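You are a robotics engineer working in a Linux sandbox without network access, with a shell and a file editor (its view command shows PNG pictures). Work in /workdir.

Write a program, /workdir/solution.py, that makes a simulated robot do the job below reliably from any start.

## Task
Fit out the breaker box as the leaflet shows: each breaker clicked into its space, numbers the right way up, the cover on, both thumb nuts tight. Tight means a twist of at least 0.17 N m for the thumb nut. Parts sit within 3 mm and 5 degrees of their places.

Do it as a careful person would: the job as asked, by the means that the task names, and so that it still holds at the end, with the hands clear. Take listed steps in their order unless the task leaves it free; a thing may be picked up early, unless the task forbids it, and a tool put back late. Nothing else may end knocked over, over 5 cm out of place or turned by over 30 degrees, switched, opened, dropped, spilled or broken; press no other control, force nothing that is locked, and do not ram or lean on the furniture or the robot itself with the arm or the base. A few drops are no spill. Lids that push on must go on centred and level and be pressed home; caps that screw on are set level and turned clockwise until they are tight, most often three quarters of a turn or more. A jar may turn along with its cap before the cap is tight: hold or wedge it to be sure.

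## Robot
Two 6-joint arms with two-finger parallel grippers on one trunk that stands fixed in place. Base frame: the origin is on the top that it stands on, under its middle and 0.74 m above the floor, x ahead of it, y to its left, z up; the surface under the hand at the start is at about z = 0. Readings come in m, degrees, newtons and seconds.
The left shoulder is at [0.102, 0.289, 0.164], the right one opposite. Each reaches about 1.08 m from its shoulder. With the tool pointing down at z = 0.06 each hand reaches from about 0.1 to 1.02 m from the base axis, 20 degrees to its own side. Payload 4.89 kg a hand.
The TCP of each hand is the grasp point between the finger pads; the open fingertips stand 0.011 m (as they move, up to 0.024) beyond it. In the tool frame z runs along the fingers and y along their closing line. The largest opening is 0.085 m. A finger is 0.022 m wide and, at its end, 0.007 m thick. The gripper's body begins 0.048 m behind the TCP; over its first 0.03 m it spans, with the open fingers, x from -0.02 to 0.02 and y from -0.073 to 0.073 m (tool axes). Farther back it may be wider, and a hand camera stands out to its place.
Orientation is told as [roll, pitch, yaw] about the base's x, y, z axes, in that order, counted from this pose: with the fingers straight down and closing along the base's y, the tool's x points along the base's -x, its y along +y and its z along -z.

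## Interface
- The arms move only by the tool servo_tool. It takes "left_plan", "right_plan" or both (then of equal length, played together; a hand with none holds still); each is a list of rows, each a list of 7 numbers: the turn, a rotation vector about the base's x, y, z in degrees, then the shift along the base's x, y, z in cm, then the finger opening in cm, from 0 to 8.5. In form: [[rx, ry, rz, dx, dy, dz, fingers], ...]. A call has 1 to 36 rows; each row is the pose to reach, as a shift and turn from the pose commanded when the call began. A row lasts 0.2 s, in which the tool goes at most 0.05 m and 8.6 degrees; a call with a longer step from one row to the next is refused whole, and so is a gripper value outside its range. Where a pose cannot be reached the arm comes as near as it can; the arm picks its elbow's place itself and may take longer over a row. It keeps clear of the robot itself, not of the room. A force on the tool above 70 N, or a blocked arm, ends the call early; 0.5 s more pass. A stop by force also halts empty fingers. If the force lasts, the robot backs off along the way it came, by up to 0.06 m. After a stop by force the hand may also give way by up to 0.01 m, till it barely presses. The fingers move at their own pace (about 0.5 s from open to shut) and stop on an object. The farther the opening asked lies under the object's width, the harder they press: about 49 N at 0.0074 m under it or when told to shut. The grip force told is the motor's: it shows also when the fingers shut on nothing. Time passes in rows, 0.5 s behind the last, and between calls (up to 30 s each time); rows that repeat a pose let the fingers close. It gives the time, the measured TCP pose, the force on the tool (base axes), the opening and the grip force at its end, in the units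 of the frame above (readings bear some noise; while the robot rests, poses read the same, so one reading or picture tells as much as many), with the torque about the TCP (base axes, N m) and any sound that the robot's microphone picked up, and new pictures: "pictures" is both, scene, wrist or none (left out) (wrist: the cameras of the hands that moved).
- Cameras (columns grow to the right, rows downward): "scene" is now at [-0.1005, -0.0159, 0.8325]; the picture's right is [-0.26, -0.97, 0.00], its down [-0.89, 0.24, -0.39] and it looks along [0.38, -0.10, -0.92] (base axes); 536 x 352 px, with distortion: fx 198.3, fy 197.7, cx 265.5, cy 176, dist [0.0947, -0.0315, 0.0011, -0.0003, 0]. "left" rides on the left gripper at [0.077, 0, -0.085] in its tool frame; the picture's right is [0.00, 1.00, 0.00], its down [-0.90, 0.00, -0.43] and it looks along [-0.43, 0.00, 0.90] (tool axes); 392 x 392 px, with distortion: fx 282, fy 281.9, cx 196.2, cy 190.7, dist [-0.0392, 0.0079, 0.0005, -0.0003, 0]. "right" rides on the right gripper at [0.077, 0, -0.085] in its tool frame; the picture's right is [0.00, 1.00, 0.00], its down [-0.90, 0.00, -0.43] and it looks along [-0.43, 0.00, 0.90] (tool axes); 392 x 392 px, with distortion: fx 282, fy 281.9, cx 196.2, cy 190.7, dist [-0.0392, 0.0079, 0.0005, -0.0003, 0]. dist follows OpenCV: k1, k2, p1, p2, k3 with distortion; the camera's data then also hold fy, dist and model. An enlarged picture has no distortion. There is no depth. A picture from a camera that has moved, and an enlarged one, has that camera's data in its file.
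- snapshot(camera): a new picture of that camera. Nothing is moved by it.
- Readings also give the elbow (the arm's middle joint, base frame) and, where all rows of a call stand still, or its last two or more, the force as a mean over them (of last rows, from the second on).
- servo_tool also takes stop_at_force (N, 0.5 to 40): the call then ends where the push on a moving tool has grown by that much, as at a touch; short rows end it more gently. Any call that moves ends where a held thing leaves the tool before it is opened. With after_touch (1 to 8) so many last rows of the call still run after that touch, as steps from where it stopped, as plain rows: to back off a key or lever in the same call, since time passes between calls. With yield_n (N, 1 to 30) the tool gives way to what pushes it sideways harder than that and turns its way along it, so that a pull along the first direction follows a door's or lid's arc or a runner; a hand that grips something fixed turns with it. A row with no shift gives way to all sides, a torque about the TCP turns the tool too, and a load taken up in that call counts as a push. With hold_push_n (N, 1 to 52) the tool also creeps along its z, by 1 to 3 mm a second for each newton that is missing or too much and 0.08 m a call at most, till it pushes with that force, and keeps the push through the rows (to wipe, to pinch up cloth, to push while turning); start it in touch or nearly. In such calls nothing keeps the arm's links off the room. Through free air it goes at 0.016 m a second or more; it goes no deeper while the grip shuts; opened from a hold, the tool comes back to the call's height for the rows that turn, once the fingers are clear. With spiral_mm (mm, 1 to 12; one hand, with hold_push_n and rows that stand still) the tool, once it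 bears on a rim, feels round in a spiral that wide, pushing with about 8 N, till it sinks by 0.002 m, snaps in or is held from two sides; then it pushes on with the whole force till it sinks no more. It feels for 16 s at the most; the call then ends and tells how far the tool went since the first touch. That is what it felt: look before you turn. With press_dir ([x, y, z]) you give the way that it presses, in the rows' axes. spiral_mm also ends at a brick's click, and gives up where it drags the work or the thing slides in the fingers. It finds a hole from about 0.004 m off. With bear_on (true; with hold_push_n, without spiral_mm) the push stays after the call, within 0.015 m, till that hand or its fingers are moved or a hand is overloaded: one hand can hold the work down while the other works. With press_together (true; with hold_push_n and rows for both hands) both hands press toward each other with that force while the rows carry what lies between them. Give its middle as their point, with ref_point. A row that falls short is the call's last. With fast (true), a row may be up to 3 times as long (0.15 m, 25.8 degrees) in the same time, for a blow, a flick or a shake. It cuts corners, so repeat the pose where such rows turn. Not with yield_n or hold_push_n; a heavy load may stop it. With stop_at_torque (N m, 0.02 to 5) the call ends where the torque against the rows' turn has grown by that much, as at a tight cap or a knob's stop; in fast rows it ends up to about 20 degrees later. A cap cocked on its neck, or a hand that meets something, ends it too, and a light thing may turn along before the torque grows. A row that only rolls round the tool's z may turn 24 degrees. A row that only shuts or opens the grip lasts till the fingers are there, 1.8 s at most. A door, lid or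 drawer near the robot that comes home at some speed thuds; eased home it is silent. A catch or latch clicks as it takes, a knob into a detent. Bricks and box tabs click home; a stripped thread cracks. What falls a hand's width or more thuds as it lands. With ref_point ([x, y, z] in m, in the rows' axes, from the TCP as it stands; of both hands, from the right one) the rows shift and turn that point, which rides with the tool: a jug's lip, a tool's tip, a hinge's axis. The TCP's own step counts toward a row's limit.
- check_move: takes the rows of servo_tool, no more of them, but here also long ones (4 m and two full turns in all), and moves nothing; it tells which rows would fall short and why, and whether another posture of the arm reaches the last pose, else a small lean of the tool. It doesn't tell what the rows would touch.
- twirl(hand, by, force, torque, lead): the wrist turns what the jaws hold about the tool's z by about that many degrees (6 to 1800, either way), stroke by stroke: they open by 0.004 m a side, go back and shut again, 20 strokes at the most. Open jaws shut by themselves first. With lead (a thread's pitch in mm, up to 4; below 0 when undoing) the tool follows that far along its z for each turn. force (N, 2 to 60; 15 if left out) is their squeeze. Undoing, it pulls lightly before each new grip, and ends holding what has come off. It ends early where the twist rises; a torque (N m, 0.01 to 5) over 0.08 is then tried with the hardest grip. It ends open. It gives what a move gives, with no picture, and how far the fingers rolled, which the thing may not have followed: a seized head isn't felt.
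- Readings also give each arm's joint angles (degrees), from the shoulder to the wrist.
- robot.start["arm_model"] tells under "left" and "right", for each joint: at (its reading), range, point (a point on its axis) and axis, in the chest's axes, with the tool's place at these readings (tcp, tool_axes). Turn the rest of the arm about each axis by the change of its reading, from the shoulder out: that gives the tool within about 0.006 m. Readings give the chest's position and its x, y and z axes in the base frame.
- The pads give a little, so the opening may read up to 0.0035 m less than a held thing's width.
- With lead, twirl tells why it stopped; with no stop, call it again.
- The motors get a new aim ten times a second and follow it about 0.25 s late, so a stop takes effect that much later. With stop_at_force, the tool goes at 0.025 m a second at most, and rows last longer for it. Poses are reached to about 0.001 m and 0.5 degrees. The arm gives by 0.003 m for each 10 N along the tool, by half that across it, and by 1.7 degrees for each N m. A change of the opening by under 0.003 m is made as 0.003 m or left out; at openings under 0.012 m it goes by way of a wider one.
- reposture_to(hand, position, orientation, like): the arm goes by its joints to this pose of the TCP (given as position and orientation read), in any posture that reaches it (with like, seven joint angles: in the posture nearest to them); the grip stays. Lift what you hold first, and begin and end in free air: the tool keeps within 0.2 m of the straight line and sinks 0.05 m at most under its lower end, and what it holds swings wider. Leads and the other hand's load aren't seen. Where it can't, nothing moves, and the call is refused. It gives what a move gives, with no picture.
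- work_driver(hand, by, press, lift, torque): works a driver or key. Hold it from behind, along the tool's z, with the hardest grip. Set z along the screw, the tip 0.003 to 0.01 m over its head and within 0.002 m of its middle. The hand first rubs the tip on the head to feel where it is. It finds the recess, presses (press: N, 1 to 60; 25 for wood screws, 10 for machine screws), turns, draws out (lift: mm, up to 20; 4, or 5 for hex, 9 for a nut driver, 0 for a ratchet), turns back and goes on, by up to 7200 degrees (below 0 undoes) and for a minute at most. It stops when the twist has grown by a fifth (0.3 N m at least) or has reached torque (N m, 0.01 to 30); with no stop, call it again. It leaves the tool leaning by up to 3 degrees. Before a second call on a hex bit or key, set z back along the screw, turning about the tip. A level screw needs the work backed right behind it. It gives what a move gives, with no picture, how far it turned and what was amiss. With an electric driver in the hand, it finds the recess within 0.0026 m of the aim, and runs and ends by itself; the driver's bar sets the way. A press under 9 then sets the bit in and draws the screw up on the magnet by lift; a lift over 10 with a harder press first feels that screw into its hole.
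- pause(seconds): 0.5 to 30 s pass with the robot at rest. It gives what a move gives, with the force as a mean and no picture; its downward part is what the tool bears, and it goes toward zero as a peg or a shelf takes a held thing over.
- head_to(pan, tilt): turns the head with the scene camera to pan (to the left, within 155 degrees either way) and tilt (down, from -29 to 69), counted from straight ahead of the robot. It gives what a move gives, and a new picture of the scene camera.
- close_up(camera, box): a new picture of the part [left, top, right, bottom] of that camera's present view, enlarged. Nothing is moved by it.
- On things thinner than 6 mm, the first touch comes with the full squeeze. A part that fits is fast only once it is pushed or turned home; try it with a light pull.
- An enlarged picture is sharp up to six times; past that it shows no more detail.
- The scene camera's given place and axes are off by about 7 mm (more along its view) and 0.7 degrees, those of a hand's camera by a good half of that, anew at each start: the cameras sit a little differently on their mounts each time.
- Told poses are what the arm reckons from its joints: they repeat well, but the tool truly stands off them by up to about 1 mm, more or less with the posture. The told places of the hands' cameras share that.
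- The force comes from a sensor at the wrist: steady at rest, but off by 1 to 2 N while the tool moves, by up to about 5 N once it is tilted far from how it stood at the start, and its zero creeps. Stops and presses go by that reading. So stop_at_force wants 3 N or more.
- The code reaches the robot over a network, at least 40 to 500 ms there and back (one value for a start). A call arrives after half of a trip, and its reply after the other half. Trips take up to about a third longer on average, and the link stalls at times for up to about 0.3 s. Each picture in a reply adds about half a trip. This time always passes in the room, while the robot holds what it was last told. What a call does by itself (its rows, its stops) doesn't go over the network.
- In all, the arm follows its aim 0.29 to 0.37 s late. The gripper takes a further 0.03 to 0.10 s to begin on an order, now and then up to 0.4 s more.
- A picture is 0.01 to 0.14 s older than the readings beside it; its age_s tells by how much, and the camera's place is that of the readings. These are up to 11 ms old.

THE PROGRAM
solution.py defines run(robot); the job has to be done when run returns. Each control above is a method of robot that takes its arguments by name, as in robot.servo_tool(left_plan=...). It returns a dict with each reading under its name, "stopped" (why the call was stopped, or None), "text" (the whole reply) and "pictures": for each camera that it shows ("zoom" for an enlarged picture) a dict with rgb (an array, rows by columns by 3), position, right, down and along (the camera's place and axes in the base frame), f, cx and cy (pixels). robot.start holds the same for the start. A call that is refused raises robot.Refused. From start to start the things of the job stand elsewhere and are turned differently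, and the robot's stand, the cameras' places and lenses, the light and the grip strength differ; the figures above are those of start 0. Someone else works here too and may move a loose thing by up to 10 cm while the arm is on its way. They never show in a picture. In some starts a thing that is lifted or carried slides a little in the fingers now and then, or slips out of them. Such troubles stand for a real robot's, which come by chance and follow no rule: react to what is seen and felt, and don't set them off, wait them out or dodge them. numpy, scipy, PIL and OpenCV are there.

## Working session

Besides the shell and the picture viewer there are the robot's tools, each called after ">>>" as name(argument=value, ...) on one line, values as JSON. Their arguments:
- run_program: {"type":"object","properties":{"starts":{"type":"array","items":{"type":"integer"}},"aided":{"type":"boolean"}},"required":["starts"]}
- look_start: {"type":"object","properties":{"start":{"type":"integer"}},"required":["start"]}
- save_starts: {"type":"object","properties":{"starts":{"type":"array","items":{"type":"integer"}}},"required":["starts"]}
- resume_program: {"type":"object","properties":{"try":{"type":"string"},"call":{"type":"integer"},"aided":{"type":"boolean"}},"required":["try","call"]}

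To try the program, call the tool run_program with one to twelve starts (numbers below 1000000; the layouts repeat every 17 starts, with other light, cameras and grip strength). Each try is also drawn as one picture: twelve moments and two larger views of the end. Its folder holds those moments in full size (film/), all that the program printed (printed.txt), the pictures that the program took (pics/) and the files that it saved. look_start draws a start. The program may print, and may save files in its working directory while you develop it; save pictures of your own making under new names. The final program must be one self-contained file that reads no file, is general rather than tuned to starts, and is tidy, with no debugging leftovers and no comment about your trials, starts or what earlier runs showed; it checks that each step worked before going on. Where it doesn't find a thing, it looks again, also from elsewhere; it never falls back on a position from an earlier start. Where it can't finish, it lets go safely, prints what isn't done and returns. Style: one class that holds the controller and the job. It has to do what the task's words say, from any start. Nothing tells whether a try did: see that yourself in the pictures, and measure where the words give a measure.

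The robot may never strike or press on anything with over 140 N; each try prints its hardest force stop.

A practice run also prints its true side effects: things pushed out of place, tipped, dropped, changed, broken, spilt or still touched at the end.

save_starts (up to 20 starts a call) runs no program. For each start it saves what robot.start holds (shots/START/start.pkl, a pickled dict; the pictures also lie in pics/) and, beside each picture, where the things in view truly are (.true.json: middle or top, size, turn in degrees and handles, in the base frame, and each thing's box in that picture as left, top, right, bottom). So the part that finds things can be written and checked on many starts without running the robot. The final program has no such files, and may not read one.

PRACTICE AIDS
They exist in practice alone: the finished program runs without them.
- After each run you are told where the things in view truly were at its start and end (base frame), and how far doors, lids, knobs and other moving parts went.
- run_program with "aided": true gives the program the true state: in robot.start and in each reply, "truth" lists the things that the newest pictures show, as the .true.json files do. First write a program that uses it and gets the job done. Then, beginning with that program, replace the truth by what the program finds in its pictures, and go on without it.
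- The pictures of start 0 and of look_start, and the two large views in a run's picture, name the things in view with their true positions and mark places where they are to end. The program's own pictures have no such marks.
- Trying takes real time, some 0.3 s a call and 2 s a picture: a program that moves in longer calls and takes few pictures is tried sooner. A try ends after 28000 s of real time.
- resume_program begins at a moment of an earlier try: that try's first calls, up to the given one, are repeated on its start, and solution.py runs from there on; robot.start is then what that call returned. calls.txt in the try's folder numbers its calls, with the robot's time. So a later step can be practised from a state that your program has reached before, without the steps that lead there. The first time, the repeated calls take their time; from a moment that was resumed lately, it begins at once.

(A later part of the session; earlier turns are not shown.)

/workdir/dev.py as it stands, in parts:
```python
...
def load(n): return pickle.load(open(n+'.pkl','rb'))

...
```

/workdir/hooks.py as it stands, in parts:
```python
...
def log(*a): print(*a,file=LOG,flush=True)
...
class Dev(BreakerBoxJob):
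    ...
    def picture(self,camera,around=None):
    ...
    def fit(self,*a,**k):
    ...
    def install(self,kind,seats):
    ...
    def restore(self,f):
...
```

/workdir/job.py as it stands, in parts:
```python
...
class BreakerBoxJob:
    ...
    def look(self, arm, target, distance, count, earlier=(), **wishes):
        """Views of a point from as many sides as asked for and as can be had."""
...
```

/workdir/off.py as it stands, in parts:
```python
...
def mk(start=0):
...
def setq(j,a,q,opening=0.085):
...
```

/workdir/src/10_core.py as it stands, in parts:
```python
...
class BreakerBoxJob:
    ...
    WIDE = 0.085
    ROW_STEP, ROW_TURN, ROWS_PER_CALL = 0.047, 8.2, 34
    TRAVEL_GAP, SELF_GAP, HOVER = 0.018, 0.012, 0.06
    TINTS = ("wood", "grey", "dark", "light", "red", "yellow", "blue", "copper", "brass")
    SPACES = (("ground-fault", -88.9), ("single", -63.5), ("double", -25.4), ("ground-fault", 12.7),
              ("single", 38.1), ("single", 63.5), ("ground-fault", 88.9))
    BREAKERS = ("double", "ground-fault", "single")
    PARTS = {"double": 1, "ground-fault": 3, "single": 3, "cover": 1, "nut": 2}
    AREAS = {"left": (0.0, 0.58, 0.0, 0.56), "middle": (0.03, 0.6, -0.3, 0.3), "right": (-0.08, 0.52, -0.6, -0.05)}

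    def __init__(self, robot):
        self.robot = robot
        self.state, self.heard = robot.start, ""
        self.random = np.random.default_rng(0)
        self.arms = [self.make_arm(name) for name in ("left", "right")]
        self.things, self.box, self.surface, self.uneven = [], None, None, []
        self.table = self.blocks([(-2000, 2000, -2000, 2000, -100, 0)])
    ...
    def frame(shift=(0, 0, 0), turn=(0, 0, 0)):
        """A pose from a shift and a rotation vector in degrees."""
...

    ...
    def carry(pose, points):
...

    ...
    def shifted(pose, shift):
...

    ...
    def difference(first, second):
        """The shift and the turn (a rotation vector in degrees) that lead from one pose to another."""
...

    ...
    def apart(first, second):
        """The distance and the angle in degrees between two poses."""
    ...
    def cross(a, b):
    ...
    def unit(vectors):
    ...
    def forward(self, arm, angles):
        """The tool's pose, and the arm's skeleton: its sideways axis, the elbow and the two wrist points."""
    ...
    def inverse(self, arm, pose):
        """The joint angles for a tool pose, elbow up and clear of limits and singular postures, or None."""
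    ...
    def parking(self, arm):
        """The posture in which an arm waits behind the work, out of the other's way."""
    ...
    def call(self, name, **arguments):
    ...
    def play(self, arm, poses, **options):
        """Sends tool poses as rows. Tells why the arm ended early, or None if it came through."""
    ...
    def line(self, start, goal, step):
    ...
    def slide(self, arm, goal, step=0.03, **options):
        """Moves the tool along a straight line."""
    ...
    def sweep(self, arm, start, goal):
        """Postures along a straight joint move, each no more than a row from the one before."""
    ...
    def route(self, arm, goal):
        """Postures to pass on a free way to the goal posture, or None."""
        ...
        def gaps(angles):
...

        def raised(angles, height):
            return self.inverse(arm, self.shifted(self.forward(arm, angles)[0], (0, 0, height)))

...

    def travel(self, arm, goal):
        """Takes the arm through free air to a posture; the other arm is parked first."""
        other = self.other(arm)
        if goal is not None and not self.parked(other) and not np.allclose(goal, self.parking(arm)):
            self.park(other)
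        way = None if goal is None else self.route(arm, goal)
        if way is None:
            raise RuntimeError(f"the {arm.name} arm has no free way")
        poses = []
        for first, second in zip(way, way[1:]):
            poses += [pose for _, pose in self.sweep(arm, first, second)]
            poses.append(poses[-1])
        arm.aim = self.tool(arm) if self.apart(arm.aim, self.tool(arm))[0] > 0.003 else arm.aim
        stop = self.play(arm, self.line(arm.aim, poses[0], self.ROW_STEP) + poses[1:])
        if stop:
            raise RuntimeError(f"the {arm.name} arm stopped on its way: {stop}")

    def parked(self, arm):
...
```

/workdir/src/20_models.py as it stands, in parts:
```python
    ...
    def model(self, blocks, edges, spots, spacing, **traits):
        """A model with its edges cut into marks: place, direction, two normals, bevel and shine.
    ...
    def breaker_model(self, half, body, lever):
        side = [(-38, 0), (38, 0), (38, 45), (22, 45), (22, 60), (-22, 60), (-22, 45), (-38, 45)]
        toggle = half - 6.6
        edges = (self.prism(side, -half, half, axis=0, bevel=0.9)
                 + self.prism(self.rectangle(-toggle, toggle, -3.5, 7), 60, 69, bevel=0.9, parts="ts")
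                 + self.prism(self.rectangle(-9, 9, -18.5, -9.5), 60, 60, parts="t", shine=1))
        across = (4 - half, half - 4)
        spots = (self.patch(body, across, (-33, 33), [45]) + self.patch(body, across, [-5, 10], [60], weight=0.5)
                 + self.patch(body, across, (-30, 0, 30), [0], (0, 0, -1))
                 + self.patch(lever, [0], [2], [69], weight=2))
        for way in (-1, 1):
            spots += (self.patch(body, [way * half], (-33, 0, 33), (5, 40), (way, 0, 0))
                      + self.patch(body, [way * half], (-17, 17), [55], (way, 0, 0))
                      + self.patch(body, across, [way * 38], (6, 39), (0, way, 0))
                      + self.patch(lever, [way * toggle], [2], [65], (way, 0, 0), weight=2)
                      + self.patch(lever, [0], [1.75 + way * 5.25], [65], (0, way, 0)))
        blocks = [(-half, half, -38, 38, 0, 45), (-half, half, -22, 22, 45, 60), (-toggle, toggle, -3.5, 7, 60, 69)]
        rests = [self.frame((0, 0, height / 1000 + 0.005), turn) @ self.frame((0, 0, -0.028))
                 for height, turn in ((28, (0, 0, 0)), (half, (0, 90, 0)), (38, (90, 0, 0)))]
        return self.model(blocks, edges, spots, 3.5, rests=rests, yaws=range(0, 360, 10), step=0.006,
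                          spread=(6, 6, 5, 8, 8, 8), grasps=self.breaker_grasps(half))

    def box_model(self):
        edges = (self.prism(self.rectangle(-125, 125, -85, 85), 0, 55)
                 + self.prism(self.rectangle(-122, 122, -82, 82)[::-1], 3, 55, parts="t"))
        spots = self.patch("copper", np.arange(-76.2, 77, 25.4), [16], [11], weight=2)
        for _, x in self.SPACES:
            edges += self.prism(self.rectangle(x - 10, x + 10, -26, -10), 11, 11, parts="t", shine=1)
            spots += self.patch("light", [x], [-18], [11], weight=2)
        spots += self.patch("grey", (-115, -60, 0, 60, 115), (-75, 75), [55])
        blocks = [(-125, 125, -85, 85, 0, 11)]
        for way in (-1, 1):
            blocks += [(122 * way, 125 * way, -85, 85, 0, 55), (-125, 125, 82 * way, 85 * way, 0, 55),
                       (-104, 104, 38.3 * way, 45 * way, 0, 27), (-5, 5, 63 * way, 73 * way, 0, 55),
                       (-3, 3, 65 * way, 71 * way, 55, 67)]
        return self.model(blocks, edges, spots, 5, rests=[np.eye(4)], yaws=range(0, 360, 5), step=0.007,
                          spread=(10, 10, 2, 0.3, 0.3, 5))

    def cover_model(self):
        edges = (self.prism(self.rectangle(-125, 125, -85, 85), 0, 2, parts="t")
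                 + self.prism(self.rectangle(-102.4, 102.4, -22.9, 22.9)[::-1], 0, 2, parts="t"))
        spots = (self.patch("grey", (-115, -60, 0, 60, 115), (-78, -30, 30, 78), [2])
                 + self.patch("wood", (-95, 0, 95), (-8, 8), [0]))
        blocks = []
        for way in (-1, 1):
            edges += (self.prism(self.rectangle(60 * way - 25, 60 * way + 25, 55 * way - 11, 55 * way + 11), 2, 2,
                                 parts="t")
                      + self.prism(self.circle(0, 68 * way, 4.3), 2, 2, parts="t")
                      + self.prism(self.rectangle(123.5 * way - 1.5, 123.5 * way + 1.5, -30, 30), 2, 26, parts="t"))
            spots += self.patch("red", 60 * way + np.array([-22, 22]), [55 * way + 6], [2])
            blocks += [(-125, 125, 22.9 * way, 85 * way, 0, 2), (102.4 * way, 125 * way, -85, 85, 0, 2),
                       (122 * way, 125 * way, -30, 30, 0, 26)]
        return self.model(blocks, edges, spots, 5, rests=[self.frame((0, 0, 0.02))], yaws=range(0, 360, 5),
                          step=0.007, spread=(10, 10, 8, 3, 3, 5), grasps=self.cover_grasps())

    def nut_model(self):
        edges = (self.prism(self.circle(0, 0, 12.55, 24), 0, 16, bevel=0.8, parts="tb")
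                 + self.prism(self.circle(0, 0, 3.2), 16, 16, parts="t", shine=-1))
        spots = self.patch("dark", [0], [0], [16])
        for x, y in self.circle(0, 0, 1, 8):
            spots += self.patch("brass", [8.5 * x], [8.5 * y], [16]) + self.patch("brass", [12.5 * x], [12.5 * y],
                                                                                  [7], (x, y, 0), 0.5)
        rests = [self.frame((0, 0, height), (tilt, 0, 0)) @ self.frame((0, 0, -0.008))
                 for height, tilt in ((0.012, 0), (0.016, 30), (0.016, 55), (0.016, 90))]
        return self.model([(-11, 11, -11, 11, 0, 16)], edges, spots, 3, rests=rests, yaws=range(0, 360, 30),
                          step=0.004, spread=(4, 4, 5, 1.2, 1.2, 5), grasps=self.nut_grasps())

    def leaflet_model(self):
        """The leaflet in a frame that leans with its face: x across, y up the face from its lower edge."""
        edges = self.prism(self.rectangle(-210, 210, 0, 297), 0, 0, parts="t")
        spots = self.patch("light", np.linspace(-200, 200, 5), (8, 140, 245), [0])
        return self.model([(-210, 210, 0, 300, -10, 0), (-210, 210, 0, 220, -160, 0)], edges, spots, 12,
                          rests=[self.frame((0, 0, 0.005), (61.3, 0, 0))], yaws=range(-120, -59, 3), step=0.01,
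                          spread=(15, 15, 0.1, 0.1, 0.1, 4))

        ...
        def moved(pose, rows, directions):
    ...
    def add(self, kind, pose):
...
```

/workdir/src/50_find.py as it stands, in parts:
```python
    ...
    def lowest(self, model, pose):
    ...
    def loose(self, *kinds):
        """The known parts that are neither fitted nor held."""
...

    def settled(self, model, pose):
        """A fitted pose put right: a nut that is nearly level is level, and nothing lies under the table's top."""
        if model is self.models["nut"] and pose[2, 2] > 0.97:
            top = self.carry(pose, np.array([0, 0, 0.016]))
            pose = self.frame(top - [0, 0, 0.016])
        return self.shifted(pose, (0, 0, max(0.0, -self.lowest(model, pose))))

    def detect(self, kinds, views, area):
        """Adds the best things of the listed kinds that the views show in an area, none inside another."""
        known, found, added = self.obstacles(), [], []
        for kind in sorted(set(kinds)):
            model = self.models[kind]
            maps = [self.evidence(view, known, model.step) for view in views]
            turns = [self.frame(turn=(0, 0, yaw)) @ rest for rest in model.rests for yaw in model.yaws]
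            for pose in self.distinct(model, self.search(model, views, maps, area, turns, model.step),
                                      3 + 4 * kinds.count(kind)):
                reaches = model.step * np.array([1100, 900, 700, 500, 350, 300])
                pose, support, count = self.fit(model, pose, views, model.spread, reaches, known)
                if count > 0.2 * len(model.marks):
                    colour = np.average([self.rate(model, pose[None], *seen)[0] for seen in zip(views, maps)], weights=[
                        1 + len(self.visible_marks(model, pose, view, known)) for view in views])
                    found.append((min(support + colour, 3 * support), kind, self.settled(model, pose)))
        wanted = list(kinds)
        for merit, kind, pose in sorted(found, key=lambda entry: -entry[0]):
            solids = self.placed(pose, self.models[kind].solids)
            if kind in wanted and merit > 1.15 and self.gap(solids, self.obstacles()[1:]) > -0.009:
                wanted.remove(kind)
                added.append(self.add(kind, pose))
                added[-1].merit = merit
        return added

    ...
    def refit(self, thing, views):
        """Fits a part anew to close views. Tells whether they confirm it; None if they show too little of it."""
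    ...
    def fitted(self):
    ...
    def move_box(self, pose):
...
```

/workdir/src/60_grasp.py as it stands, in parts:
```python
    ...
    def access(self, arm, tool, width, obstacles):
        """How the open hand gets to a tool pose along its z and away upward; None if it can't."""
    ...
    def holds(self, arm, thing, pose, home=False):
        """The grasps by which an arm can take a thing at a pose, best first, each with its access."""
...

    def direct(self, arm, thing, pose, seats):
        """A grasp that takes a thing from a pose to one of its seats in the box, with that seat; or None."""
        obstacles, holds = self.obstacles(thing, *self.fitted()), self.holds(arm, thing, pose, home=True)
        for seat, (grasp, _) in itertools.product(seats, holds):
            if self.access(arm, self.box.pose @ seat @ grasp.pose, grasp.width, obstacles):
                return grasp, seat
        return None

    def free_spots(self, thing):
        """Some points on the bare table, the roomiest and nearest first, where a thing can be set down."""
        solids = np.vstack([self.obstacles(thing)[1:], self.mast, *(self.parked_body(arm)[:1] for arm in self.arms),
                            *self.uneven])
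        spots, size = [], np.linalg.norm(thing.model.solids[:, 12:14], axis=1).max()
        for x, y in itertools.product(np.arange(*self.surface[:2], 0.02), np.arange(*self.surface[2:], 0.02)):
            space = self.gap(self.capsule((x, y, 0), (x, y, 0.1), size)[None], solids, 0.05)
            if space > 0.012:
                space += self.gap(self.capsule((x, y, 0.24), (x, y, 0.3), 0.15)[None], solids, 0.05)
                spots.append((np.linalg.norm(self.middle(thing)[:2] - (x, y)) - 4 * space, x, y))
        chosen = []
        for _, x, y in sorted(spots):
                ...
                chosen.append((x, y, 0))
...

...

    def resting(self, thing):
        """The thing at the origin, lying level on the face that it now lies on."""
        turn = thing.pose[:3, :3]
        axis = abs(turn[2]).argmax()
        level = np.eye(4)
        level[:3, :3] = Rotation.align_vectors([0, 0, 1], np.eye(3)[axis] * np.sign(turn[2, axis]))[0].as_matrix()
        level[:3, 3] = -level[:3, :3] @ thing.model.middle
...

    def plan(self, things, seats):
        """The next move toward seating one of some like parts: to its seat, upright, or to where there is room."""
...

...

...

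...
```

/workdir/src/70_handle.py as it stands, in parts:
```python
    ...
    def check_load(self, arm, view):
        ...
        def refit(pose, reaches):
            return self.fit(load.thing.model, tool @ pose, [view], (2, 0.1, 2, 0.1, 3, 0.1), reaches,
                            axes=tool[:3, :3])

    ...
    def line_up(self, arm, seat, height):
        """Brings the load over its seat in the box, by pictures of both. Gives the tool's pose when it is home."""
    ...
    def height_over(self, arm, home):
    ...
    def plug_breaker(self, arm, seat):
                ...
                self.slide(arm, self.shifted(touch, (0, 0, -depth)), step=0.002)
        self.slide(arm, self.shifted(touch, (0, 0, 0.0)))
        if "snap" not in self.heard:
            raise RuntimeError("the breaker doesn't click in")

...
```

```bash
cd /workdir && cut -c1-250 runs/011_start3/log.txt | head -120
```

```text
[6 14s] detect 1 v [1] ['leaflet@[529.0, -36.0, 135.0] tilt 61 m1.82']
[7 14s] detect 1 v [2] ['box@[256.0, -10.0, 32.0] tilt 0 m1.74']
[18 38s] calibrate right True 0.88/2391 [264.0, -23.2, 0.9] 143.48
[30 70s] calibrate left True 0.94/2250 [263.3, -22.9, 1.5] 143.49
[34 82s] detect 3 v [14] ['cover@[329.0, -344.0, 40.0] tilt 0 m1.89', 'nut@[201.0, -345.0, 11.0] tilt 0 m1.81', 'nut@[213.0, -227.0, 10.0] tilt 0 m1.80']
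[35 82s] detect 7 v [15] ['single@[335.0, 351.0, 38.0] tilt 1 m1.83', 'single@[236.0, 234.0, 40.0] tilt 1 m1.83', 'double@[142.0, 300.0, 29.0] tilt 96 m1.77', 'ground-fault@[244.0, 173.0, 39.0] tilt 8 m1.73', 'single@[389.0, 174.0, 14.0] tilt 92 m1.7
[41 99s] detect 7 v [15, 16, 17, 18] ['single@[233.0, 232.0, 45.0] tilt 0 m1.85', 'ground-fault@[343.0, 234.0, 44.0] tilt 0 m1.73', 'double@[140.0, 299.0, 30.0] tilt 96 m1.73', 'ground-fault@[337.0, 291.0, 44.0] tilt 0 m1.67', 'single@[331.0, 348.0, 
[41 99s] === install double [-25.4, 0.0, 11.0] real 296
[41 99s] plan left double@[140.0, 299.0, 30.0] tilt 96 w44 lean 43 to [520.0, 418.0] lean 52 up 1 cpu 0.2
   refit single@[233.0, 233.0, 44.0] tilt 0 True 0.91/202 0.91/202 0.83/202 v [19, 20] moved 0.7
   refit double@[140.0, 299.0, 29.0] tilt 97 True 0.79/275 0.79/274 0.87/273 v [19, 20] moved 0.8
[45 120s] plan left double@[140.0, 299.0, 29.0] tilt 97 w44 lean 45 to [520.0, 418.0] lean 52 up 1 cpu 0.4
   hover 0.92/173 v 21
   load v22 1.00/76 change [-0.8, -0.0, 1.1] [0.0, 1.3, -0.1] vs ideal [-0.8, -0.0, 1.1] [0.0, 1.2, -0.1] open 44.0
   load v23 1.00/76 change [-0.3, 0.0, -1.1] [0.0, -0.9, -0.0] vs ideal [-1.0, -0.0, 0.0] [0.0, 0.3, -0.1] open 44.0
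      * [56 144s] servo_tool left p [515.7, 424.7, 69.4] F [-0.5, -0.2, -5.8] T [-0.32, -0.27, 0.14] open 44.0 ["stopped in row 9 (left hand): the force on the tool changed by as much as was asked; the commanded pose now lies on the row's line, as fa
[58 146s] plan left double@[520.0, 418.0, 34.0] tilt 0 w44 lean 0 SEAT cpu 0.0
   refit double@[520.0, 418.0, 35.0] tilt 0 True 0.75/395 0.75/393 0.68/393 v [24, 25] moved 1.1
[62 150s] plan left double@[520.0, 418.0, 35.0] tilt 0 w44 lean 0 SEAT cpu 0.0
   hover 0.92/160 v 26
   load v27 0.96/167 change [-0.1, 0.0, 0.4] [0.0, 1.0, -0.0] vs ideal [0.2, 0.0, 0.6] [0.0, 1.2, -0.0] open 44.0
      * [69 165s] servo_tool left p [-54.7, -285.5, 263.7] F [-0.2, -0.0, -1.7] T [0.03, 0.04, 0.0] open 44.0 []
      * [70 170s] servo_tool left p [-36.6, -25.4, 279.8] F [-0.1, 0.0, -1.6] T [0.03, 0.03, -0.02] open 44.0 []
      * [71 172s] servo_tool left p [-26.3, -0.4, 160.7] F [-0.1, 0.0, -1.7] T [0.02, 0.02, 0.01] open 44.0 []
   load v28 0.90/166 change [-0.1, -0.1, 0.4] [-0.0, 0.1, -0.0] vs ideal [0.1, -0.1, 1.0] [0.0, 1.3, -0.1] open 44.0
   box v28 0.86/290 change [0.2, 0.4, 0.0] 0.07
      * [73 173s] servo_tool left p [-26.8, -0.6, 149.4] F [-0.3, 0.0, -1.7] T [0.06, 0.01, 0.01] open 44.0 []
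      * [74 174s] servo_tool left p [-27.3, -0.1, 150.9] F [-0.2, -0.0, -1.9] T [0.03, 0.02, 0.01] open 44.0 []
      * [75 179s] servo_tool left p [-26.9, -0.1, 81.4] F [0.0, 0.3, 0.5] T [0.08, 0.0, 0.0] open 44.0 ["stopped in row 20 (left hand): the force on the tool changed by as much as was asked; the commanded pose now lies on the row's line, as far along
      * [76 180s] servo_tool left p [-26.9, -0.0, 80.9] F [3.6, -0.5, 13.4] T [0.16, 0.08, -0.02] open 44.0 []
      * [77 182s] servo_tool left p [-26.2, -0.0, 79.6] F [10.5, -2.6, 21.6] T [0.06, 0.12, 0.03] open 44.0 ['heard: snap']
      * [78 183s] servo_tool left p [-26.2, -0.1, 79.7] F [1.6, 2.2, -4.5] T [0.03, -0.13, -0.03] open 44.0 []
[80 186s] === install ground-fault [-88.9, 0.0, 11.0] real 495
[80 186s] plan left ground-fault@[343.0, 234.0, 44.0] tilt 0 w44 lean 0 SEAT cpu 0.0
   refit single@[233.0, 232.0, 44.0] tilt 1 True 0.90/366 0.90/366 0.80/373 v [29, 30] moved 0.7
   refit ground-fault@[343.0, 234.0, 44.0] tilt 1 True 0.87/309 0.87/309 0.75/309 v [29, 30] moved 0.3
   refit ground-fault@[337.0, 291.0, 44.0] tilt 1 True 0.87/333 0.87/333 0.73/336 v [29, 30] moved 0.6
   refit single@[331.0, 347.0, 44.0] tilt 1 True 0.87/343 0.88/342 0.74/348 v [29, 30] moved 0.6
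   refit single@[383.0, 172.0, 21.0] tilt 91 True 0.84/219 0.84/219 0.89/220 v [29, 30] moved 0.6
   refit ground-fault@[240.0, 171.0, 44.0] tilt 1 True 0.81/275 0.81/275 0.84/270 v [29, 30] moved 0.6
[84 190s] plan left ground-fault@[343.0, 234.0, 44.0] tilt 1 w44 lean 1 SEAT cpu 0.0
   hover 0.85/163 v 31
   load v32 0.80/122 change [-0.7, 0.1, 0.3] [-0.0, -1.2, -0.0] vs ideal [-0.7, 0.1, 0.0] [-0.0, -1.3, -0.0] open 44.0
      * [91 205s] servo_tool left p [-87.9, 0.2, 160.1] F [0.0, -0.2, -0.9] T [-0.02, 0.01, -0.01] open 44.0 []
   load v33 0.88/139 change [0.3, 0.1, -0.3] [-0.0, 0.0, -0.0] vs ideal [-0.3, 0.3, -0.3] [-0.0, -1.3, -0.1] open 44.0
   box v33 0.88/260 change [-0.5, 0.1, 0.0] 0.03
      * [93 206s] servo_tool left p [-87.4, 0.1, 147.8] F [-0.1, -0.1, -0.7] T [0.02, 0.02, 0.02] open 44.0 []
      * [94 207s] servo_tool left p [-87.5, -0.1, 149.4] F [0.0, 0.1, -0.8] T [0.03, 0.0, 0.0] open 44.0 []
      * [95 212s] servo_tool left p [-87.7, -0.1, 81.1] F [0.0, 0.5, 1.1] T [0.08, -0.05, 0.0] open 44.0 ["stopped in row 20 (left hand): the force on the tool changed by as much as was asked; the commanded pose now lies on the row's line, as far alo
      * [96 213s] servo_tool left p [-88.0, 0.1, 79.8] F [0.9, -0.2, 11.9] T [0.33, 0.23, -0.04] open 44.0 ['heard: snap']
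      * [97 214s] servo_tool left p [-88.0, 0.1, 79.8] F [-1.7, 0.9, -2.2] T [0.28, 0.13, -0.05] open 44.0 []
[99 217s] === install ground-fault [12.7, 0.0, 11.0] real 577
[99 217s] plan left ground-fault@[337.0, 291.0, 44.0] tilt 1 w44 lean 1 SEAT cpu 0.0
   refit single@[232.0, 232.0, 44.0] tilt 1 True 0.90/400 0.90/400 0.80/409 v [34, 35] moved 0.7
   refit ground-fault@[337.0, 291.0, 44.0] tilt 0 True 0.86/317 0.86/323 0.73/326 v [34, 35] moved 0.4
   refit single@[331.0, 348.0, 44.0] tilt 1 True 0.88/285 0.88/285 0.72/285 v [34, 35] moved 1.1
   refit single@[383.0, 172.0, 21.0] tilt 91 True 0.93/203 0.93/203 0.77/203 v [34, 35] moved 0.9
[103 222s] plan left ground-fault@[337.0, 291.0, 44.0] tilt 0 w44 lean 0 SEAT cpu 0.0
   hover 0.90/163 v 36
   load v37 0.85/128 change [-0.6, 0.1, 0.6] [0.0, -0.8, 0.0] vs ideal [-0.2, 0.1, 0.8] [0.0, -0.7, 0.0] open 44.0
      * [110 235s] servo_tool left p [13.6, 0.2, 160.7] F [-0.2, -0.0, -0.9] T [0.03, 0.05, -0.01] open 44.0 []
   load v38 0.83/129 change [0.2, 0.1, -0.2] [-0.0, 0.0, 0.0] vs ideal [0.0, 0.2, 0.6] [-0.0, -0.7, 0.0] open 44.0
   box v38 0.83/422 change [-0.1, -0.3, -0.0] -0.2
      * [112 236s] servo_tool left p [14.4, -0.3, 149.0] F [-0.4, 0.3, -0.7] T [0.08, 0.0, 0.01] open 44.0 []
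      * [113 237s] servo_tool left p [13.7, 0.5, 150.7] F [-0.3, -0.1, -1.3] T [0.02, 0.04, -0.01] open 44.0 []
      * [114 242s] servo_tool left p [13.8, 0.1, 81.6] F [-0.2, 0.5, 1.0] T [0.09, 0.08, 0.01] open 44.0 ["stopped in row 20 (left hand): the force on the tool changed by as much as was asked; the commanded pose now lies on the row's line, as far alo
      * [115 243s] servo_tool left p [13.5, 0.3, 81.3] F [2.7, -0.3, 13.5] T [0.23, 0.19, -0.01] open 44.0 []
      * [116 244s] servo_tool left p [13.3, 0.3, 80.3] F [5.5, -1.7, 24.8] T [0.33, 0.35, -0.03] open 44.0 ['heard: snap']
      * [117 246s] servo_tool left p [13.3, 0.2, 80.3] F [-1.1, 0.4, -1.6] T [0.18, 0.17, -0.03] open 44.0 []
[119 248s] === install ground-fault [88.9, 0.0, 11.0] real 656
[119 248s] plan left ground-fault@[240.0, 171.0, 44.0] tilt 1 w44 lean 1 SEAT cpu 0.0
   refit single@[233.0, 232.0, 44.0] tilt 1 True 0.88/343 0.89/342 0.75/341 v [39, 40] moved 1.0
   refit single@[383.0, 172.0, 21.0] tilt 91 None 0.93/128 v [39, 40] moved 0.0
   refit ground-fault@[240.0, 171.0, 44.0] tilt 1 True 0.87/301 0.89/301 0.77/301 v [39, 40] moved 0.7
[123 252s] plan left ground-fault@[240.0, 171.0, 44.0] tilt 1 w44 lean 1 SEAT cpu 0.0
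   hover 0.86/163 v 41
   load v42 0.85/122 change [-0.9, 0.2, -0.2] [-0.0, -1.5, -0.0] vs ideal [-1.6, 0.2, -0.1] [-0.0, -1.6, -0.0] open 44.0
      * [130 267s] servo_tool left p [89.3, -0.2, 160.7] F [-0.2, 0.1, -1.0] T [0.05, 0.01, -0.02] open 44.0 []
   load v43 0.88/122 change [0.5, 0.1, -0.0] [-0.0, 0.3, -0.0] vs ideal [-1.1, 0.3, -0.1] [-0.1, -1.3, -0.0] open 44.0
   box v43 0.91/345 change [0.4, 0.4, -0.0] 0.11
      * [132 269s] servo_tool left p [90.1, -0.2, 148.4] F [-0.2, 0.3, -0.8] T [0.06, -0.01, -0.01] open 44.0 []
      * [133 270s] servo_tool left p [90.0, -0.1, 150.2] F [-0.1, 0.1, -1.0] T [0.03, 0.0, -0.02] open 44.0 []
      * [134 274s] servo_tool left p [89.0, 0.1, 80.9] F [-0.2, 0.1, 2.0] T [0.04, 0.03, 0.0] open 44.0 ["stopped in row 20 (left hand): the force on the tool changed by as much as was asked; the commanded pose now lies on the row's line, as far alon
      * [135 276s] servo_tool left p [89.0, 0.1, 79.6] F [1.7, -0.6, 15.1] T [0.29, 0.2, -0.02] open 44.0 ['heard: snap']
      * [136 277s] servo_tool left p [89.0, 0.1, 79.6] F [-0.7, 0.5, -1.3] T [0.17, 0.1, -0.04] open 44.0 []
[138 280s] === install single [-63.5, 0.0, 11.0] real 735
[138 280s] plan left single@[233.0, 232.0, 44.0] tilt 1 w44 lean 1 SEAT cpu 0.0
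   refit single@[233.0, 233.0, 43.0] tilt 1 True 0.91/309 0.92/309 0.77/310 v [44, 45] moved 1.3
[142 283s] plan left single@[233.0, 233.0, 43.0] tilt 1 w44 lean 1 SEAT cpu 0.0
   hover 0.95/163 v 46
   load v47 0.91/121 change [-1.6, 0.0, -0.3] [-0.0, -1.4, -0.0] vs ideal [-2.2, 0.0, -0.6] [-0.0, -1.4, -0.0] open 44.0
      * [149 298s] servo_tool left p [-63.4, 0.3, 159.3] F [-0.0, 0.2, -1.1] T [0.03, -0.02, -0.01] open 44.0 []
   load v48 0.88/121 change [0.2, -0.1, 0.5] [-0.0, 0.5, -0.0] vs ideal [-2.0, -0.0, -0.1] [-0.0, -1.0, -0.1] open 44.0
   box v48 0.85/471 change [0.0, -0.1, 0.0] -0.01
      * [151 299s] servo_tool left p [-63.7, 0.4, 147.7] F [0.2, 0.3, -0.6] T [0.02, -0.05, 0.0] open 44.0 []
      * [152 300s] servo_tool left p [-63.7, 0.3, 149.6] F [-0.3, 0.2, -0.8] T [0.07, 0.02, -0.02] open 44.0 []
      * [153 305s] servo_tool left p [-63.6, 0.1, 80.0] F [-0.2, 0.2, 1.4] T [0.09, -0.01, 0.0] open 44.0 ["stopped in row 20 (left hand): the force on the tool changed by as much as was asked; the commanded pose now lies on the row's line, as far al
      * [154 306s] servo_tool left p [-64.0, 0.2, 79.8] F [3.5, -0.9, 15.6] T [0.2, 0.12, -0.06] open 44.0 []
      * [155 308s] servo_tool left p [-63.9, -0.3, 78.7] F [6.0, -2.0, 21.3] T [0.29, 0.18, -0.05] open 44.0 ['heard: snap']
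      * [156 309s] servo_tool left p [-63.9, -0.4, 78.7] F [-1.2, 0.3, -1.9] T [0.16, 0.09, -0.05] open 44.0 []
[158 311s] === install single [38.1, 0.0, 11.0] real 810
[158 311s] plan left single@[331.0, 348.0, 44.0] tilt 1 w44 lean 1 SEAT cpu 0.0
   refit single@[331.0, 348.0, 44.0] tilt 1 True 0.88/321 0.90/348 0.75/352 v [49, 50] moved 0.4
[162 316s] plan left single@[331.0, 348.0, 44.0] tilt 1 w44 lean 1 SEAT cpu 0.0
   hover 0.91/163 v 51
   load v52 0.93/128 change [-1.1, -0.1, 0.7] [0.0, -1.1, -0.0] vs ideal [-0.7, -0.1, 0.6] [0.0, -1.2, -0.0] open 44.0
      * [169 330s] servo_tool left p [39.0, 0.1, 160.9] F [-0.1, -0.2, -0.8] T [0.03, 0.03, -0.01] open 44.0 []
   load v53 0.92/128 change [-0.1, -0.1, 0.6] [-0.0, 0.3, -0.0] vs ideal [-0.8, -0.1, 1.3] [0.0, -0.9, -0.0] open 44.0
   box v53 0.79/480 change [0.1, 0.1, 0.0] -0.02
      * [171 331s] servo_tool left p [38.9, -0.1, 149.4] F [-0.1, -0.1, -0.9] T [0.02, -0.01, 0.0] open 44.0 []
      * [172 332s] servo_tool left p [38.6, -0.2, 151.3] F [-0.2, -0.5, -0.9] T [-0.02, 0.05, -0.01] open 44.0 []
      * [173 337s] servo_tool left p [37.9, 0.2, 80.8] F [0.4, -0.1, 0.9] T [0.03, 0.08, -0.02] open 44.0 ["stopped in row 20 (left hand): the force on the tool changed by as much as was asked; the commanded pose now lies on the row's line, as far al
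      * [174 338s] servo_tool left p [37.8, 0.3, 80.6] F [3.2, -0.8, 13.9] T [0.17, 0.16, -0.04] open 44.0 []
      * [175 340s] servo_tool left p [37.7, 0.5, 80.4] F [5.7, -1.4, 24.2] T [0.3, 0.22, -0.04] open 44.0 []
      * [176 341s] servo_tool left p [38.6, -0.3, 79.4] F [8.9, -2.6, 32.7] T [0.25, 0.19, 0.0] open 44.0 ['heard: snap']
      * [177 342s] servo_tool left p [38.7, -0.3, 79.4] F [-1.1, 0.3, -5.4] T [-0.01, -0.01, -0.01] open 44.0 []
[179 345s] === install single [63.5, 0.0, 11.0] real 893
[179 345s] plan left single@[383.0, 172.0, 21.0] tilt 91 w44 lean 69 to [540.0, 378.0] lean 23 up 1 cpu 0.4
   refit single@[384.0, 172.0, 22.0] tilt 91 True 0.96/237 0.96/237 0.94/237 v [54, 55] moved 1.4
[183 350s] plan left single@[384.0, 172.0, 22.0] tilt 91 w44 lean 69 to [540.0, 378.0] lean 23 up 1 cpu 0.5
```

```bash
cd /workdir && cut -c1-250 runs/011_start13/log.txt | grep -n "" | sed -n '60,140p'; tail -3 runs/011_start13/log.txt; tail -1 runs/011_start3/log.txt
```

```text
60:   load v39 0.79/122 change [0.3, 0.0, -0.3] [0.0, 1.4, -0.0] vs ideal [0.1, 0.0, -0.7] [0.0, 1.2, -0.0] open 43.9
61:      * [114 257s] servo_tool left p [-15.4, 62.7, 160.8] F [-0.1, 0.1, -1.1] T [-0.03, -0.01, 0.01] open 43.9 []
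62:      * [115 260s] servo_tool left p [14.0, 0.2, 158.9] F [0.0, 0.3, -1.5] T [-0.05, 0.0, 0.01] open 43.9 []
63:   load v40 0.77/122 change [0.6, 0.0, -0.6] [0.0, 0.1, 0.0] vs ideal [0.6, 0.1, -1.3] [0.1, 1.3, 0.0] open 43.9
64:   box v40 0.81/363 change [-0.1, -0.3, 0.0] -0.08
65:      * [117 262s] servo_tool left p [13.1, 0.4, 146.6] F [-0.0, -0.0, -0.7] T [-0.01, -0.02, 0.01] open 43.9 []
66:      * [118 263s] servo_tool left p [13.0, 0.9, 148.5] F [0.1, 0.1, -1.3] T [-0.02, 0.01, 0.01] open 43.9 []
67:      * [119 268s] servo_tool left p [13.9, 0.3, 80.9] F [0.4, -0.1, 1.5] T [-0.04, 0.0, 0.02] open 43.9 ["stopped in row 20 (left hand): the force on the tool changed by as much as was asked; the commanded pose now lies on the row's line, as far alo
68:      * [120 270s] servo_tool left p [14.4, -0.1, 80.6] F [-1.8, 1.8, 13.7] T [0.05, 0.07, 0.03] open 43.9 []
69:      * [121 272s] servo_tool left p [13.1, 0.3, 79.7] F [-6.2, 4.7, 25.1] T [0.08, -0.05, 0.02] open 43.9 ['heard: snap']
70:      * [122 273s] servo_tool left p [13.0, 0.4, 79.7] F [-0.3, -0.2, -2.2] T [-0.05, -0.23, 0.0] open 43.9 []
71:[124 276s] === install ground-fault [88.9, 0.0, 11.0] real 699
72:[124 276s] plan left ground-fault@[417.0, 271.0, 18.0] tilt 86 w76 lean 34 to [580.0, 360.0] lean 52 up 1 cpu 0.4
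73:   refit ground-fault@[417.0, 271.0, 18.0] tilt 85 True 0.93/228 0.91/229 0.88/229 v [41, 42] moved 0.2
74:   refit single@[403.0, 387.0, 18.0] tilt 91 True 0.92/230 0.92/230 0.96/227 v [41, 42] moved 0.8
75:   refit single@[340.0, 174.0, 44.0] tilt 1 None 0.84/93 v [41, 42] moved 0.0
76:[128 281s] plan left ground-fault@[417.0, 271.0, 18.0] tilt 85 w76 lean 33 to [580.0, 360.0] lean 52 up 1 cpu 0.4
77:   hover 0.93/175 v 43
78:   load v44 0.93/129 change [-0.7, 0.1, 0.7] [0.0, 0.6, 0.1] vs ideal [-1.3, 0.1, 1.2] [0.0, 0.6, 0.1] open 76.0
79:   load v45 0.96/129 change [0.8, 0.2, -0.6] [0.0, 0.3, 0.1] vs ideal [-0.6, 0.3, 0.6] [0.0, 0.9, 0.1] open 76.0
80:      * [138 302s] servo_tool left p [574.4, 351.3, 32.7] F [0.4, -1.5, -2.2] T [0.47, -0.26, 0.15] open 76.0 ["stopped in row 9 (left hand): the force on the tool changed by as much as was asked; the commanded pose now lies on the row's line, as far
81:[140 305s] plan left ground-fault@[580.0, 360.0, 35.0] tilt 0 w44 lean 0 SEAT cpu 0.0
82:   refit ground-fault@[580.0, 360.0, 35.0] tilt 1 True 0.82/281 0.80/281 0.76/281 v [46, 47] moved 0.2
83:[144 311s] plan left ground-fault@[580.0, 360.0, 35.0] tilt 1 w44 lean 1 SEAT cpu 0.0
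84:   hover 0.90/143 v 48
85:   load v49 0.90/139 change [-0.9, 0.1, 1.1] [0.0, -0.9, -0.0] vs ideal [0.3, 0.1, 1.4] [0.0, -0.4, -0.0] open 43.9
86:      * [151 325s] servo_tool left p [207.7, 112.3, 266.7] F [0.3, 0.4, -0.2] T [-0.05, 0.05, 0.01] open 0.0 ['heard: thud', 'stopped in row 16 (left hand): the held thing left the tool; the commanded pose is now the measured one']
87:[151 325s] MISHAP the left arm stopped on its way: stopped in row 16 (left hand): the held thing left the tool; the commanded pose is now the measured one  v 49
88:[154 334s] detect 1 v [50] ['ground-fault@[538.0, 230.0, 16.0] tilt 91 m1.53']
89:[154 334s] plan left ground-fault@[538.0, 230.0, 16.0] tilt 91 w76 lean 53 to [580.0, 360.0] lean 38 up 1 cpu 0.4
90:   refit ground-fault@[539.0, 231.0, 13.0] tilt 91 True 0.81/224 0.82/223 0.84/218 v [51, 52] moved 2.7
91:[158 346s] plan left ground-fault@[539.0, 231.0, 13.0] tilt 91 w76 lean 54 to [580.0, 360.0] lean 38 up 1 cpu 0.4
92:   hover 0.92/123 v 53
93:   load v54 0.97/44 change [-0.9, 0.0, 2.1] [-0.0, 0.5, 0.0] vs ideal [-1.4, 0.0, 2.4] [-0.0, 0.5, 0.0] open 76.0
94:      * [165 361s] servo_tool left p [573.2, 348.1, 192.8] F [-0.1, -1.3, -3.2] T [0.4, -0.17, 0.04] open 0.0 ['heard: thud', 'stopped in row 18 (left hand): the held thing left the tool; the commanded pose is now the measured one']
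95:[165 361s] MISHAP the left arm stopped on its way: stopped in row 18 (left hand): the held thing left the tool; the commanded pose is now the measured one  v 54
96:[167 368s] detect 1 v [55] []
97:[168 368s] detect 1 v [56] []
98:[169 368s] detect 1 v [57] []
99:[170 368s] detect 1 v [58] []
100:[176 388s] detect 1 v [58, 59, 60, 61] []
101:[176 388s] detect 1 v [58, 59, 60, 61] []
102:[179 408s] detect 1 v [62] []
103:[185 421s] detect 1 v [62, 63, 64, 65] []
104:[185 421s] detect 1 v [62, 63, 64, 65] []
105:[188 442s] detect 1 v [66] []
106:[194 458s] detect 1 v [66, 67, 68, 69] []
107:[194 458s] detect 1 v [66, 67, 68, 69] []
108:[194 458s] MISHAP no ground-fault is to be seen 0.68/85 0.38/68 0.46/102 best 0.76 of 84 v 69
109:[198 480s] detect 1 v [70] []
110:[199 480s] detect 1 v [71] []
111:[200 480s] detect 1 v [72] []
112:[201 480s] detect 1 v [73] []
113:[207 499s] detect 1 v [73, 74, 75, 76] []
114:[207 499s] detect 1 v [73, 74, 75, 76] []
115:[210 519s] detect 1 v [77] []
116:[216 532s] detect 1 v [77, 78, 79, 80] []
117:[216 532s] detect 1 v [77, 78, 79, 80] []
118:[219 553s] detect 1 v [81] []
119:[225 569s] detect 1 v [81, 82, 83, 84] []
120:[225 569s] detect 1 v [81, 82, 83, 84] []
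121:[225 569s] MISHAP no ground-fault is to be seen 0.71/87 0.48/102 0.39/92 best 0.79 of 84 v 84
122:[229 592s] detect 1 v [85] []
123:[230 592s] detect 1 v [86] []
124:[231 592s] detect 1 v [87] []
125:[232 592s] detect 1 v [88] []
126:[238 610s] detect 1 v [88, 89, 90, 91] []
127:[238 610s] detect 1 v [88, 89, 90, 91] []
128:[241 630s] detect 1 v [92] []
129:[247 644s] detect 1 v [92, 93, 94, 95] []
130:[247 644s] detect 1 v [92, 93, 94, 95] []
131:[250 665s] detect 1 v [96] []
132:[256 681s] detect 1 v [96, 97, 98, 99] []
133:[256 681s] detect 1 v [96, 97, 98, 99] []
134:[256 681s] MISHAP no ground-fault is to be seen 0.70/87 0.37/67 0.62/59 best 0.76 of 84 v 99
135:[260 702s] detect 1 v [100] []
136:[261 702s] detect 1 v [101] []
137:[262 702s] detect 1 v [102] []
138:[263 702s] detect 1 v [103] []
139:[269 720s] detect 1 v [103, 104, 105, 106] []
140:[269 720s] detect 1 v [103, 104, 105, 106] []
[318 906s] detect 1 v [126, 127, 128, 129] []
[318 906s] MISHAP no ground-fault is to be seen 0.69/86 0.46/102 0.63/59 best 0.77 of 84 v 129
[318 906s] END real 2116
[216 408s] END real 1024
```

```bash
cd /workdir && tail -4 runs/011_start3/calls.txt | cut -c1-200; ls runs/011_start3/state*; python - <<'E'
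p='/workdir/src/10_core.py'; s=open(p).read()
i=s.index('        def raised(angles, height):'); k=s.index('    def travel(')
s=s[:i]+'''        def moved(angles, shift):
            return self.inverse(arm, self.shifted(self.forward(arm, angles)[0], shift))

        def length(way):
            places = np.array([self.forward(arm, angles)[0][:3, 3] for angles in way])
            steps = np.linalg.norm(np.diff(places, axis=0), axis=1) + 0.15 * abs(np.diff(way, axis=0)).max(1)
            return steps.sum() + (3 * places[:, 2].max() if arm.load else 0)

        def ways():
            for up, down in itertools.product((0, 0.025, 0.05, 0.09), repeat=2):
                yield [moved(start, (0, 0, up))] * (up > 0) + [moved(goal, (0, 0, down))] * (down > 0)

        def detours(width):
            for _ in range(300):
                first, last = (moved(end, (0, 0, self.random.choice((0, 0.03, 0.06)) * width)) for end in (start, goal))
                share = np.clip(self.random.uniform(0.2, 0.8) + self.random.normal(0, 0.05 * width, 6), 0, 1)
                if first is not None and last is not None:
                    middle = first + share * (last - first)
                    middle[5] = first[5] + self.random.uniform() * (last[5] - first[5])
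                    if width > 1 and self.random.uniform() < 0.5:
                        middle[1:5] = self.parking(arm)[1:5]
                    yield [first, moved(middle, self.random.normal(0, (0.07, 0.07, 0.015 * width))), last]

        for choices in (itertools.chain(ways(), detours(1)), detours(3)):
            whole = [[start, *stops, goal] for stops in choices if all(angles is not None for angles in stops)]
            for way in sorted(whole, key=length):
                way = way[:1] + [second for first, second in zip(way, way[1:]) if abs(second - first).max() > 1e-4]
                if all(gaps(angles).min() > 0 for angles in way[1:-1]) and all(map(free, way, way[1:])):
                    return way
        return None

'''+s[k:]
s=s.replace('''        stop = self.play(arm, self.line(arm.aim, poses[0], self.ROW_STEP) + poses[1:])
''','''        stop = self.play(arm, self.line(arm.aim, poses[0], self.ROW_STEP) + poses[1:]) if poses else None
''')
s=s.replace('''AREAS = {"left": (0.0, 0.58, 0.0, 0.56), "middle": (0.03, 0.6, -0.3, 0.3), "right": (-0.08, 0.52, -0.6, -0.05)}''','''AREAS = {"left": (0.0, 0.58, 0.0, 0.56), "middle": (0.03, 0.6, -0.3, 0.3), "right": (-0.08, 0.52, -0.6, -0.05),
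             "far left": (0.3, 0.8, 0.1, 0.7), "far right": (0.3, 0.8, -0.7, -0.1), "near": (-0.2, 0.2, -0.35, 0.35)}''')
open(p,'w').write(s)

p='/workdir/src/50_find.py'; s=open(p).read()
i=s.index('    def settled('); k=s.index('    def detect(')
s=s[:i]+'''    def level(self, model, pose):
        """The nearest pose that has one of the model's faces flat, turned about the model's middle."""
        axis = abs(pose[2, :3]).argmax()
        turn = Rotation.align_vectors([0, 0, 1], pose[:3, axis] * np.sign(pose[2, axis]))[0].as_rotvec(degrees=True)
        middle = self.carry(pose, model.middle)
        return self.frame(middle, turn) @ self.shifted(pose, -middle)

    def settled(self, model, pose):
        """A fitted pose put right: what is nearly level is level, and nothing lies under the table's top."""
        if self.apart(pose, self.level(model, pose))[1] < model.flat:
            pose = self.level(model, pose)
        return self.shifted(pose, (0, 0, max(0.0, -self.lowest(model, pose))))

'''+s[k:]
open(p,'w').write(s)

p='/workdir/src/20_models.py'; s=open(p).read()
s=s.replace("spread=(6, 6, 5, 8, 8, 8), grasps","spread=(6, 6, 5, 8, 8, 8), flat=2.5, slack=(2, 0.1, 2, 0.1, 3, 0.1),\n                          grasps")
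s=s.replace("spread=(10, 10, 8, 3, 3, 5), grasps","spread=(10, 10, 8, 3, 3, 5), flat=0.6, slack=(2, 0.2, 2, 2, 2, 0.2),\n                          grasps")
s=s.replace("spread=(4, 4, 5, 1.2, 1.2, 5), grasps","spread=(4, 4, 5, 1.2, 1.2, 5), flat=14, slack=(2, 0.2, 0.5, 0.1, 0.7, 0.1),\n                          grasps")
s=s.replace("spread=(10, 10, 2, 0.3, 0.3, 5))","spread=(10, 10, 2, 0.3, 0.3, 5), flat=5)")
s=s.replace("spread=(15, 15, 0.1, 0.1, 0.1, 4))","spread=(15, 15, 0.1, 0.1, 0.1, 4), flat=0)")
open(p,'w').write(s)

p='/workdir/src/60_grasp.py'; s=open(p).read()
i=s.index('    def resting('); k=s.index('    def plan(')
s=s[:i]+'''    def resting(self, thing):
        """The thing at the origin, lying level on the face that it now lies on."""
        pose = self.level(thing.model, thing.pose)
        return self.shifted(pose, [*-self.carry(pose, thing.model.middle)[:2], -self.lowest(thing.model, pose)])

'''+s[k:]
i=s.index('    def direct('); k=s.index('    def free_spots(')
s=s[:i]+'''    def direct(self, arm, thing, pose, seats):
        """The easiest grasp that takes a thing from a pose to one of its seats, with that seat; or None."""
        obstacles, choices = self.obstacles(thing, *self.fitted()), []
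        for (order, seat), (grasp, way) in itertools.product(enumerate(seats), self.holds(arm, thing, pose, True)):
            angles = self.inverse(arm, self.box.pose @ seat @ grasp.pose)
            if angles is not None:
                choices.append((way.cost + 0.1 * abs(angles - way.above).max() + order * thing.model.facing, grasp, seat))
        for _, grasp, seat in sorted(choices, key=lambda choice: choice[0]):
            if self.access(arm, self.box.pose @ seat @ grasp.pose, grasp.width, obstacles):
                return grasp, seat
        return None

'''+s[k:]
s=s.replace(" + order * thing.model.facing, grasp, seat))"," + order * (thing.kind == \"cover\"),\n                                grasp, seat))")
open(p,'w').write(s)

p='/workdir/src/70_handle.py'; s=open(p).read()
s=s.replace('''            return self.fit(load.thing.model, tool @ pose, [view], (2, 0.1, 2, 0.1, 3, 0.1), reaches,
                            axes=tool[:3, :3])''','''            return self.fit(load.thing.model, tool @ pose, [view], load.thing.model.slack, reaches, axes=tool[:3, :3])''')
s=s.replace('''        self.slide(arm, self.shifted(touch, (0, 0, 0.0)))
''','''        self.slide(arm, self.tool(arm))
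''')
open(p,'w').write(s)
E
cat > tmp/t_cover.py <<'E'
def run(robot):
    j=Dev(robot); L,R=j.arms
    robot.start['pictures']=pickle.load(open('/workdir/shots/3/start.pkl','rb'))['pictures']
    j.restore('/workdir/runs/011_start3/state0179.pkl')
    t=j.loose('single')[0]; t.seat=j.frame((0.0635,0,0.011)); j.move_box(j.box.pose)
    steps=list(j.steps())
    def lay(self,arm,seat):
        self.verbose=True
        home=self.line_up(arm,seat,0.04)
        end=self.carry(home@arm.load.pose,arm.load.grasp.pose[:3,3]*[1,0,0]); axis=self.unit(self.cross(self.box.pose[:3,3]-end,np.array([0,0,1.])))
        def tool(h,tilt): return self.frame(end+[0,0,h],axis*tilt)@self.shifted(home,-end)
        self.slide(arm,tool(0.028,2)); self.picture(self.head,self.carry(self.box.pose,self.box.model.marks[:,:3]))
        for h,t in ((0.018,2),(0.012,2),(0.008,2),(0.004,2),(0.002,2),(0.002,1),(0.002,0),(0,0),(-0.002,0),(-0.002,-1)):
            if self.slide(arm,tool(h,t),step=0.002,stop_at_force=5): break
        self.verbose=False
    Dev.lay_cover=lay
    try:
        j.install(*steps[7][1:])
        c=[t for t in j.things if t.kind=='cover'][0]; V=j.look(R if j.parked(L) else L,j.middle(c),0.3,2); p=c.pose; j.refit(c,V); log('cover vs seat',j.difference(p,c.pose)); c.pose=p
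        def screw(self,arm,seat):
            self.verbose=True
            home=self.line_up(arm,seat,0.03)
            self.slide(arm,self.shifted(home,(0,0,0.016))); self.picture(arm)
            self.slide(arm,self.shifted(home,(0,0,-0.002)),step=0.002,stop_at_force=4); self.picture(arm)
            log('height',self.height_over(arm,home),np.degrees(self.angles(arm)))
            for i in range(3):
                r=self.call('twirl',hand=arm.name,by=720,force=15,torque=0.22,lead=1.0); log(r['text'][-700:]); log({k:v for k,v in r.items() if not k.startswith(('left','right','text','chest'))})
                log('height',self.height_over(arm,home),np.degrees(self.angles(arm))); self.picture(arm)
                if r['stopped']: break
            arm.aim=self.tool(arm); self.verbose=False
        Dev.screw_nut=screw
        j.install(*steps[8][1:])
    except Exception: log(traceback.format_exc())
E
python build.py tmp/t_cover.py; cat > tmp/e_route.py <<'E'
import sys; sys.path.insert(0,'/workdir')
from off import *
d=pickle.load(open('runs/011_start13/state0124.pkl','rb')); j=mk(13); L,R=j.arms
for k,p,s,m in d['things']:
    t=j.add(k,p); t.seat=s
    if k=='box': j.box=t
j.furniture=d['furniture']; j.surface=d['surface']; j.uneven=d['uneven']
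t=j.loose('ground-fault')[0]
for yw in (0,60,120,180,240,300):
    t.pose=j.frame((0.58,0.36,0),(0,0,yw)); L.load=None
    g,seat=j.direct(L,t,t.pose,[j.frame((0.0889,0,0.011))])
    setq(j,L,j.inverse(L,j.shifted(t.pose@g.pose,(0,0,.06))),0.044); L.load=Record(thing=t,grasp=g,pose=np.linalg.inv(g.pose)); t0=time.time()
    w=j.route(L,j.inverse(L,j.shifted(j.box.pose@seat@g.pose,(0,0,.08))))
    print(yw,round(time.time()-t0,1),[(j.forward(L,q)[0][:3,3].round(2).tolist(),round(np.degrees(q[5]))) for q in w],sum(len(j.sweep(L,a,b)) for a,b in zip(w,w[1:])))
L.load=None; t0=time.time(); w=j.route(L,j.parking(L)); print(round(time.time()-t0,1),[(j.forward(L,q)[0][:3,3].round(2).tolist(),round(np.degrees(q[5]))) for q in w],sum(len(j.sweep(L,a,b)) for a,b in zip(w,w[1:])))
E
python tmp/e_route.py
```

```text
213 404.3 s servo_tool
214 405.4 s servo_tool
215 406.6 s servo_tool
216 408.2 s servo_tool
runs/011_start3/state0041.pkl
runs/011_start3/state0080.pkl
runs/011_start3/state0099.pkl
runs/011_start3/state0119.pkl
runs/011_start3/state0138.pkl
runs/011_start3/state0158.pkl
runs/011_start3/state0179.pkl
1502 lines
0 0.3 [([0.58, 0.36, 0.13], -8), ([0.46, 0.25, 0.14], -6), ([0.4, 0.05, 0.16], 37)] 10
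60 0.3 [([0.58, 0.36, 0.13], 52), ([0.58, 0.36, 0.16], 52), ([0.42, 0.2, 0.15], 46), ([0.4, 0.05, 0.16], 37)] 11
120 0.3 [([0.58, 0.36, 0.13], 112), ([0.4, 0.2, 0.16], 90), ([0.4, 0.05, 0.16], 37)] 15
180 0.4 [([0.58, 0.36, 0.13], -8), ([0.58, 0.36, 0.16], -8), ([0.45, 0.24, 0.15], -116), ([0.4, 0.05, 0.16], -143)] 23
240 0.2 [([0.58, 0.36, 0.13], -128), ([0.44, 0.19, 0.16], 10), ([0.4, 0.05, 0.16], 37)] 21
300 0.3 [([0.58, 0.36, 0.13], -68), ([0.44, 0.18, 0.14], 12), ([0.4, 0.05, 0.16], 37)] 14
0.2 [([0.58, 0.36, 0.13], -68), ([-0.15, 0.67, 0.27], 0)] 28
```

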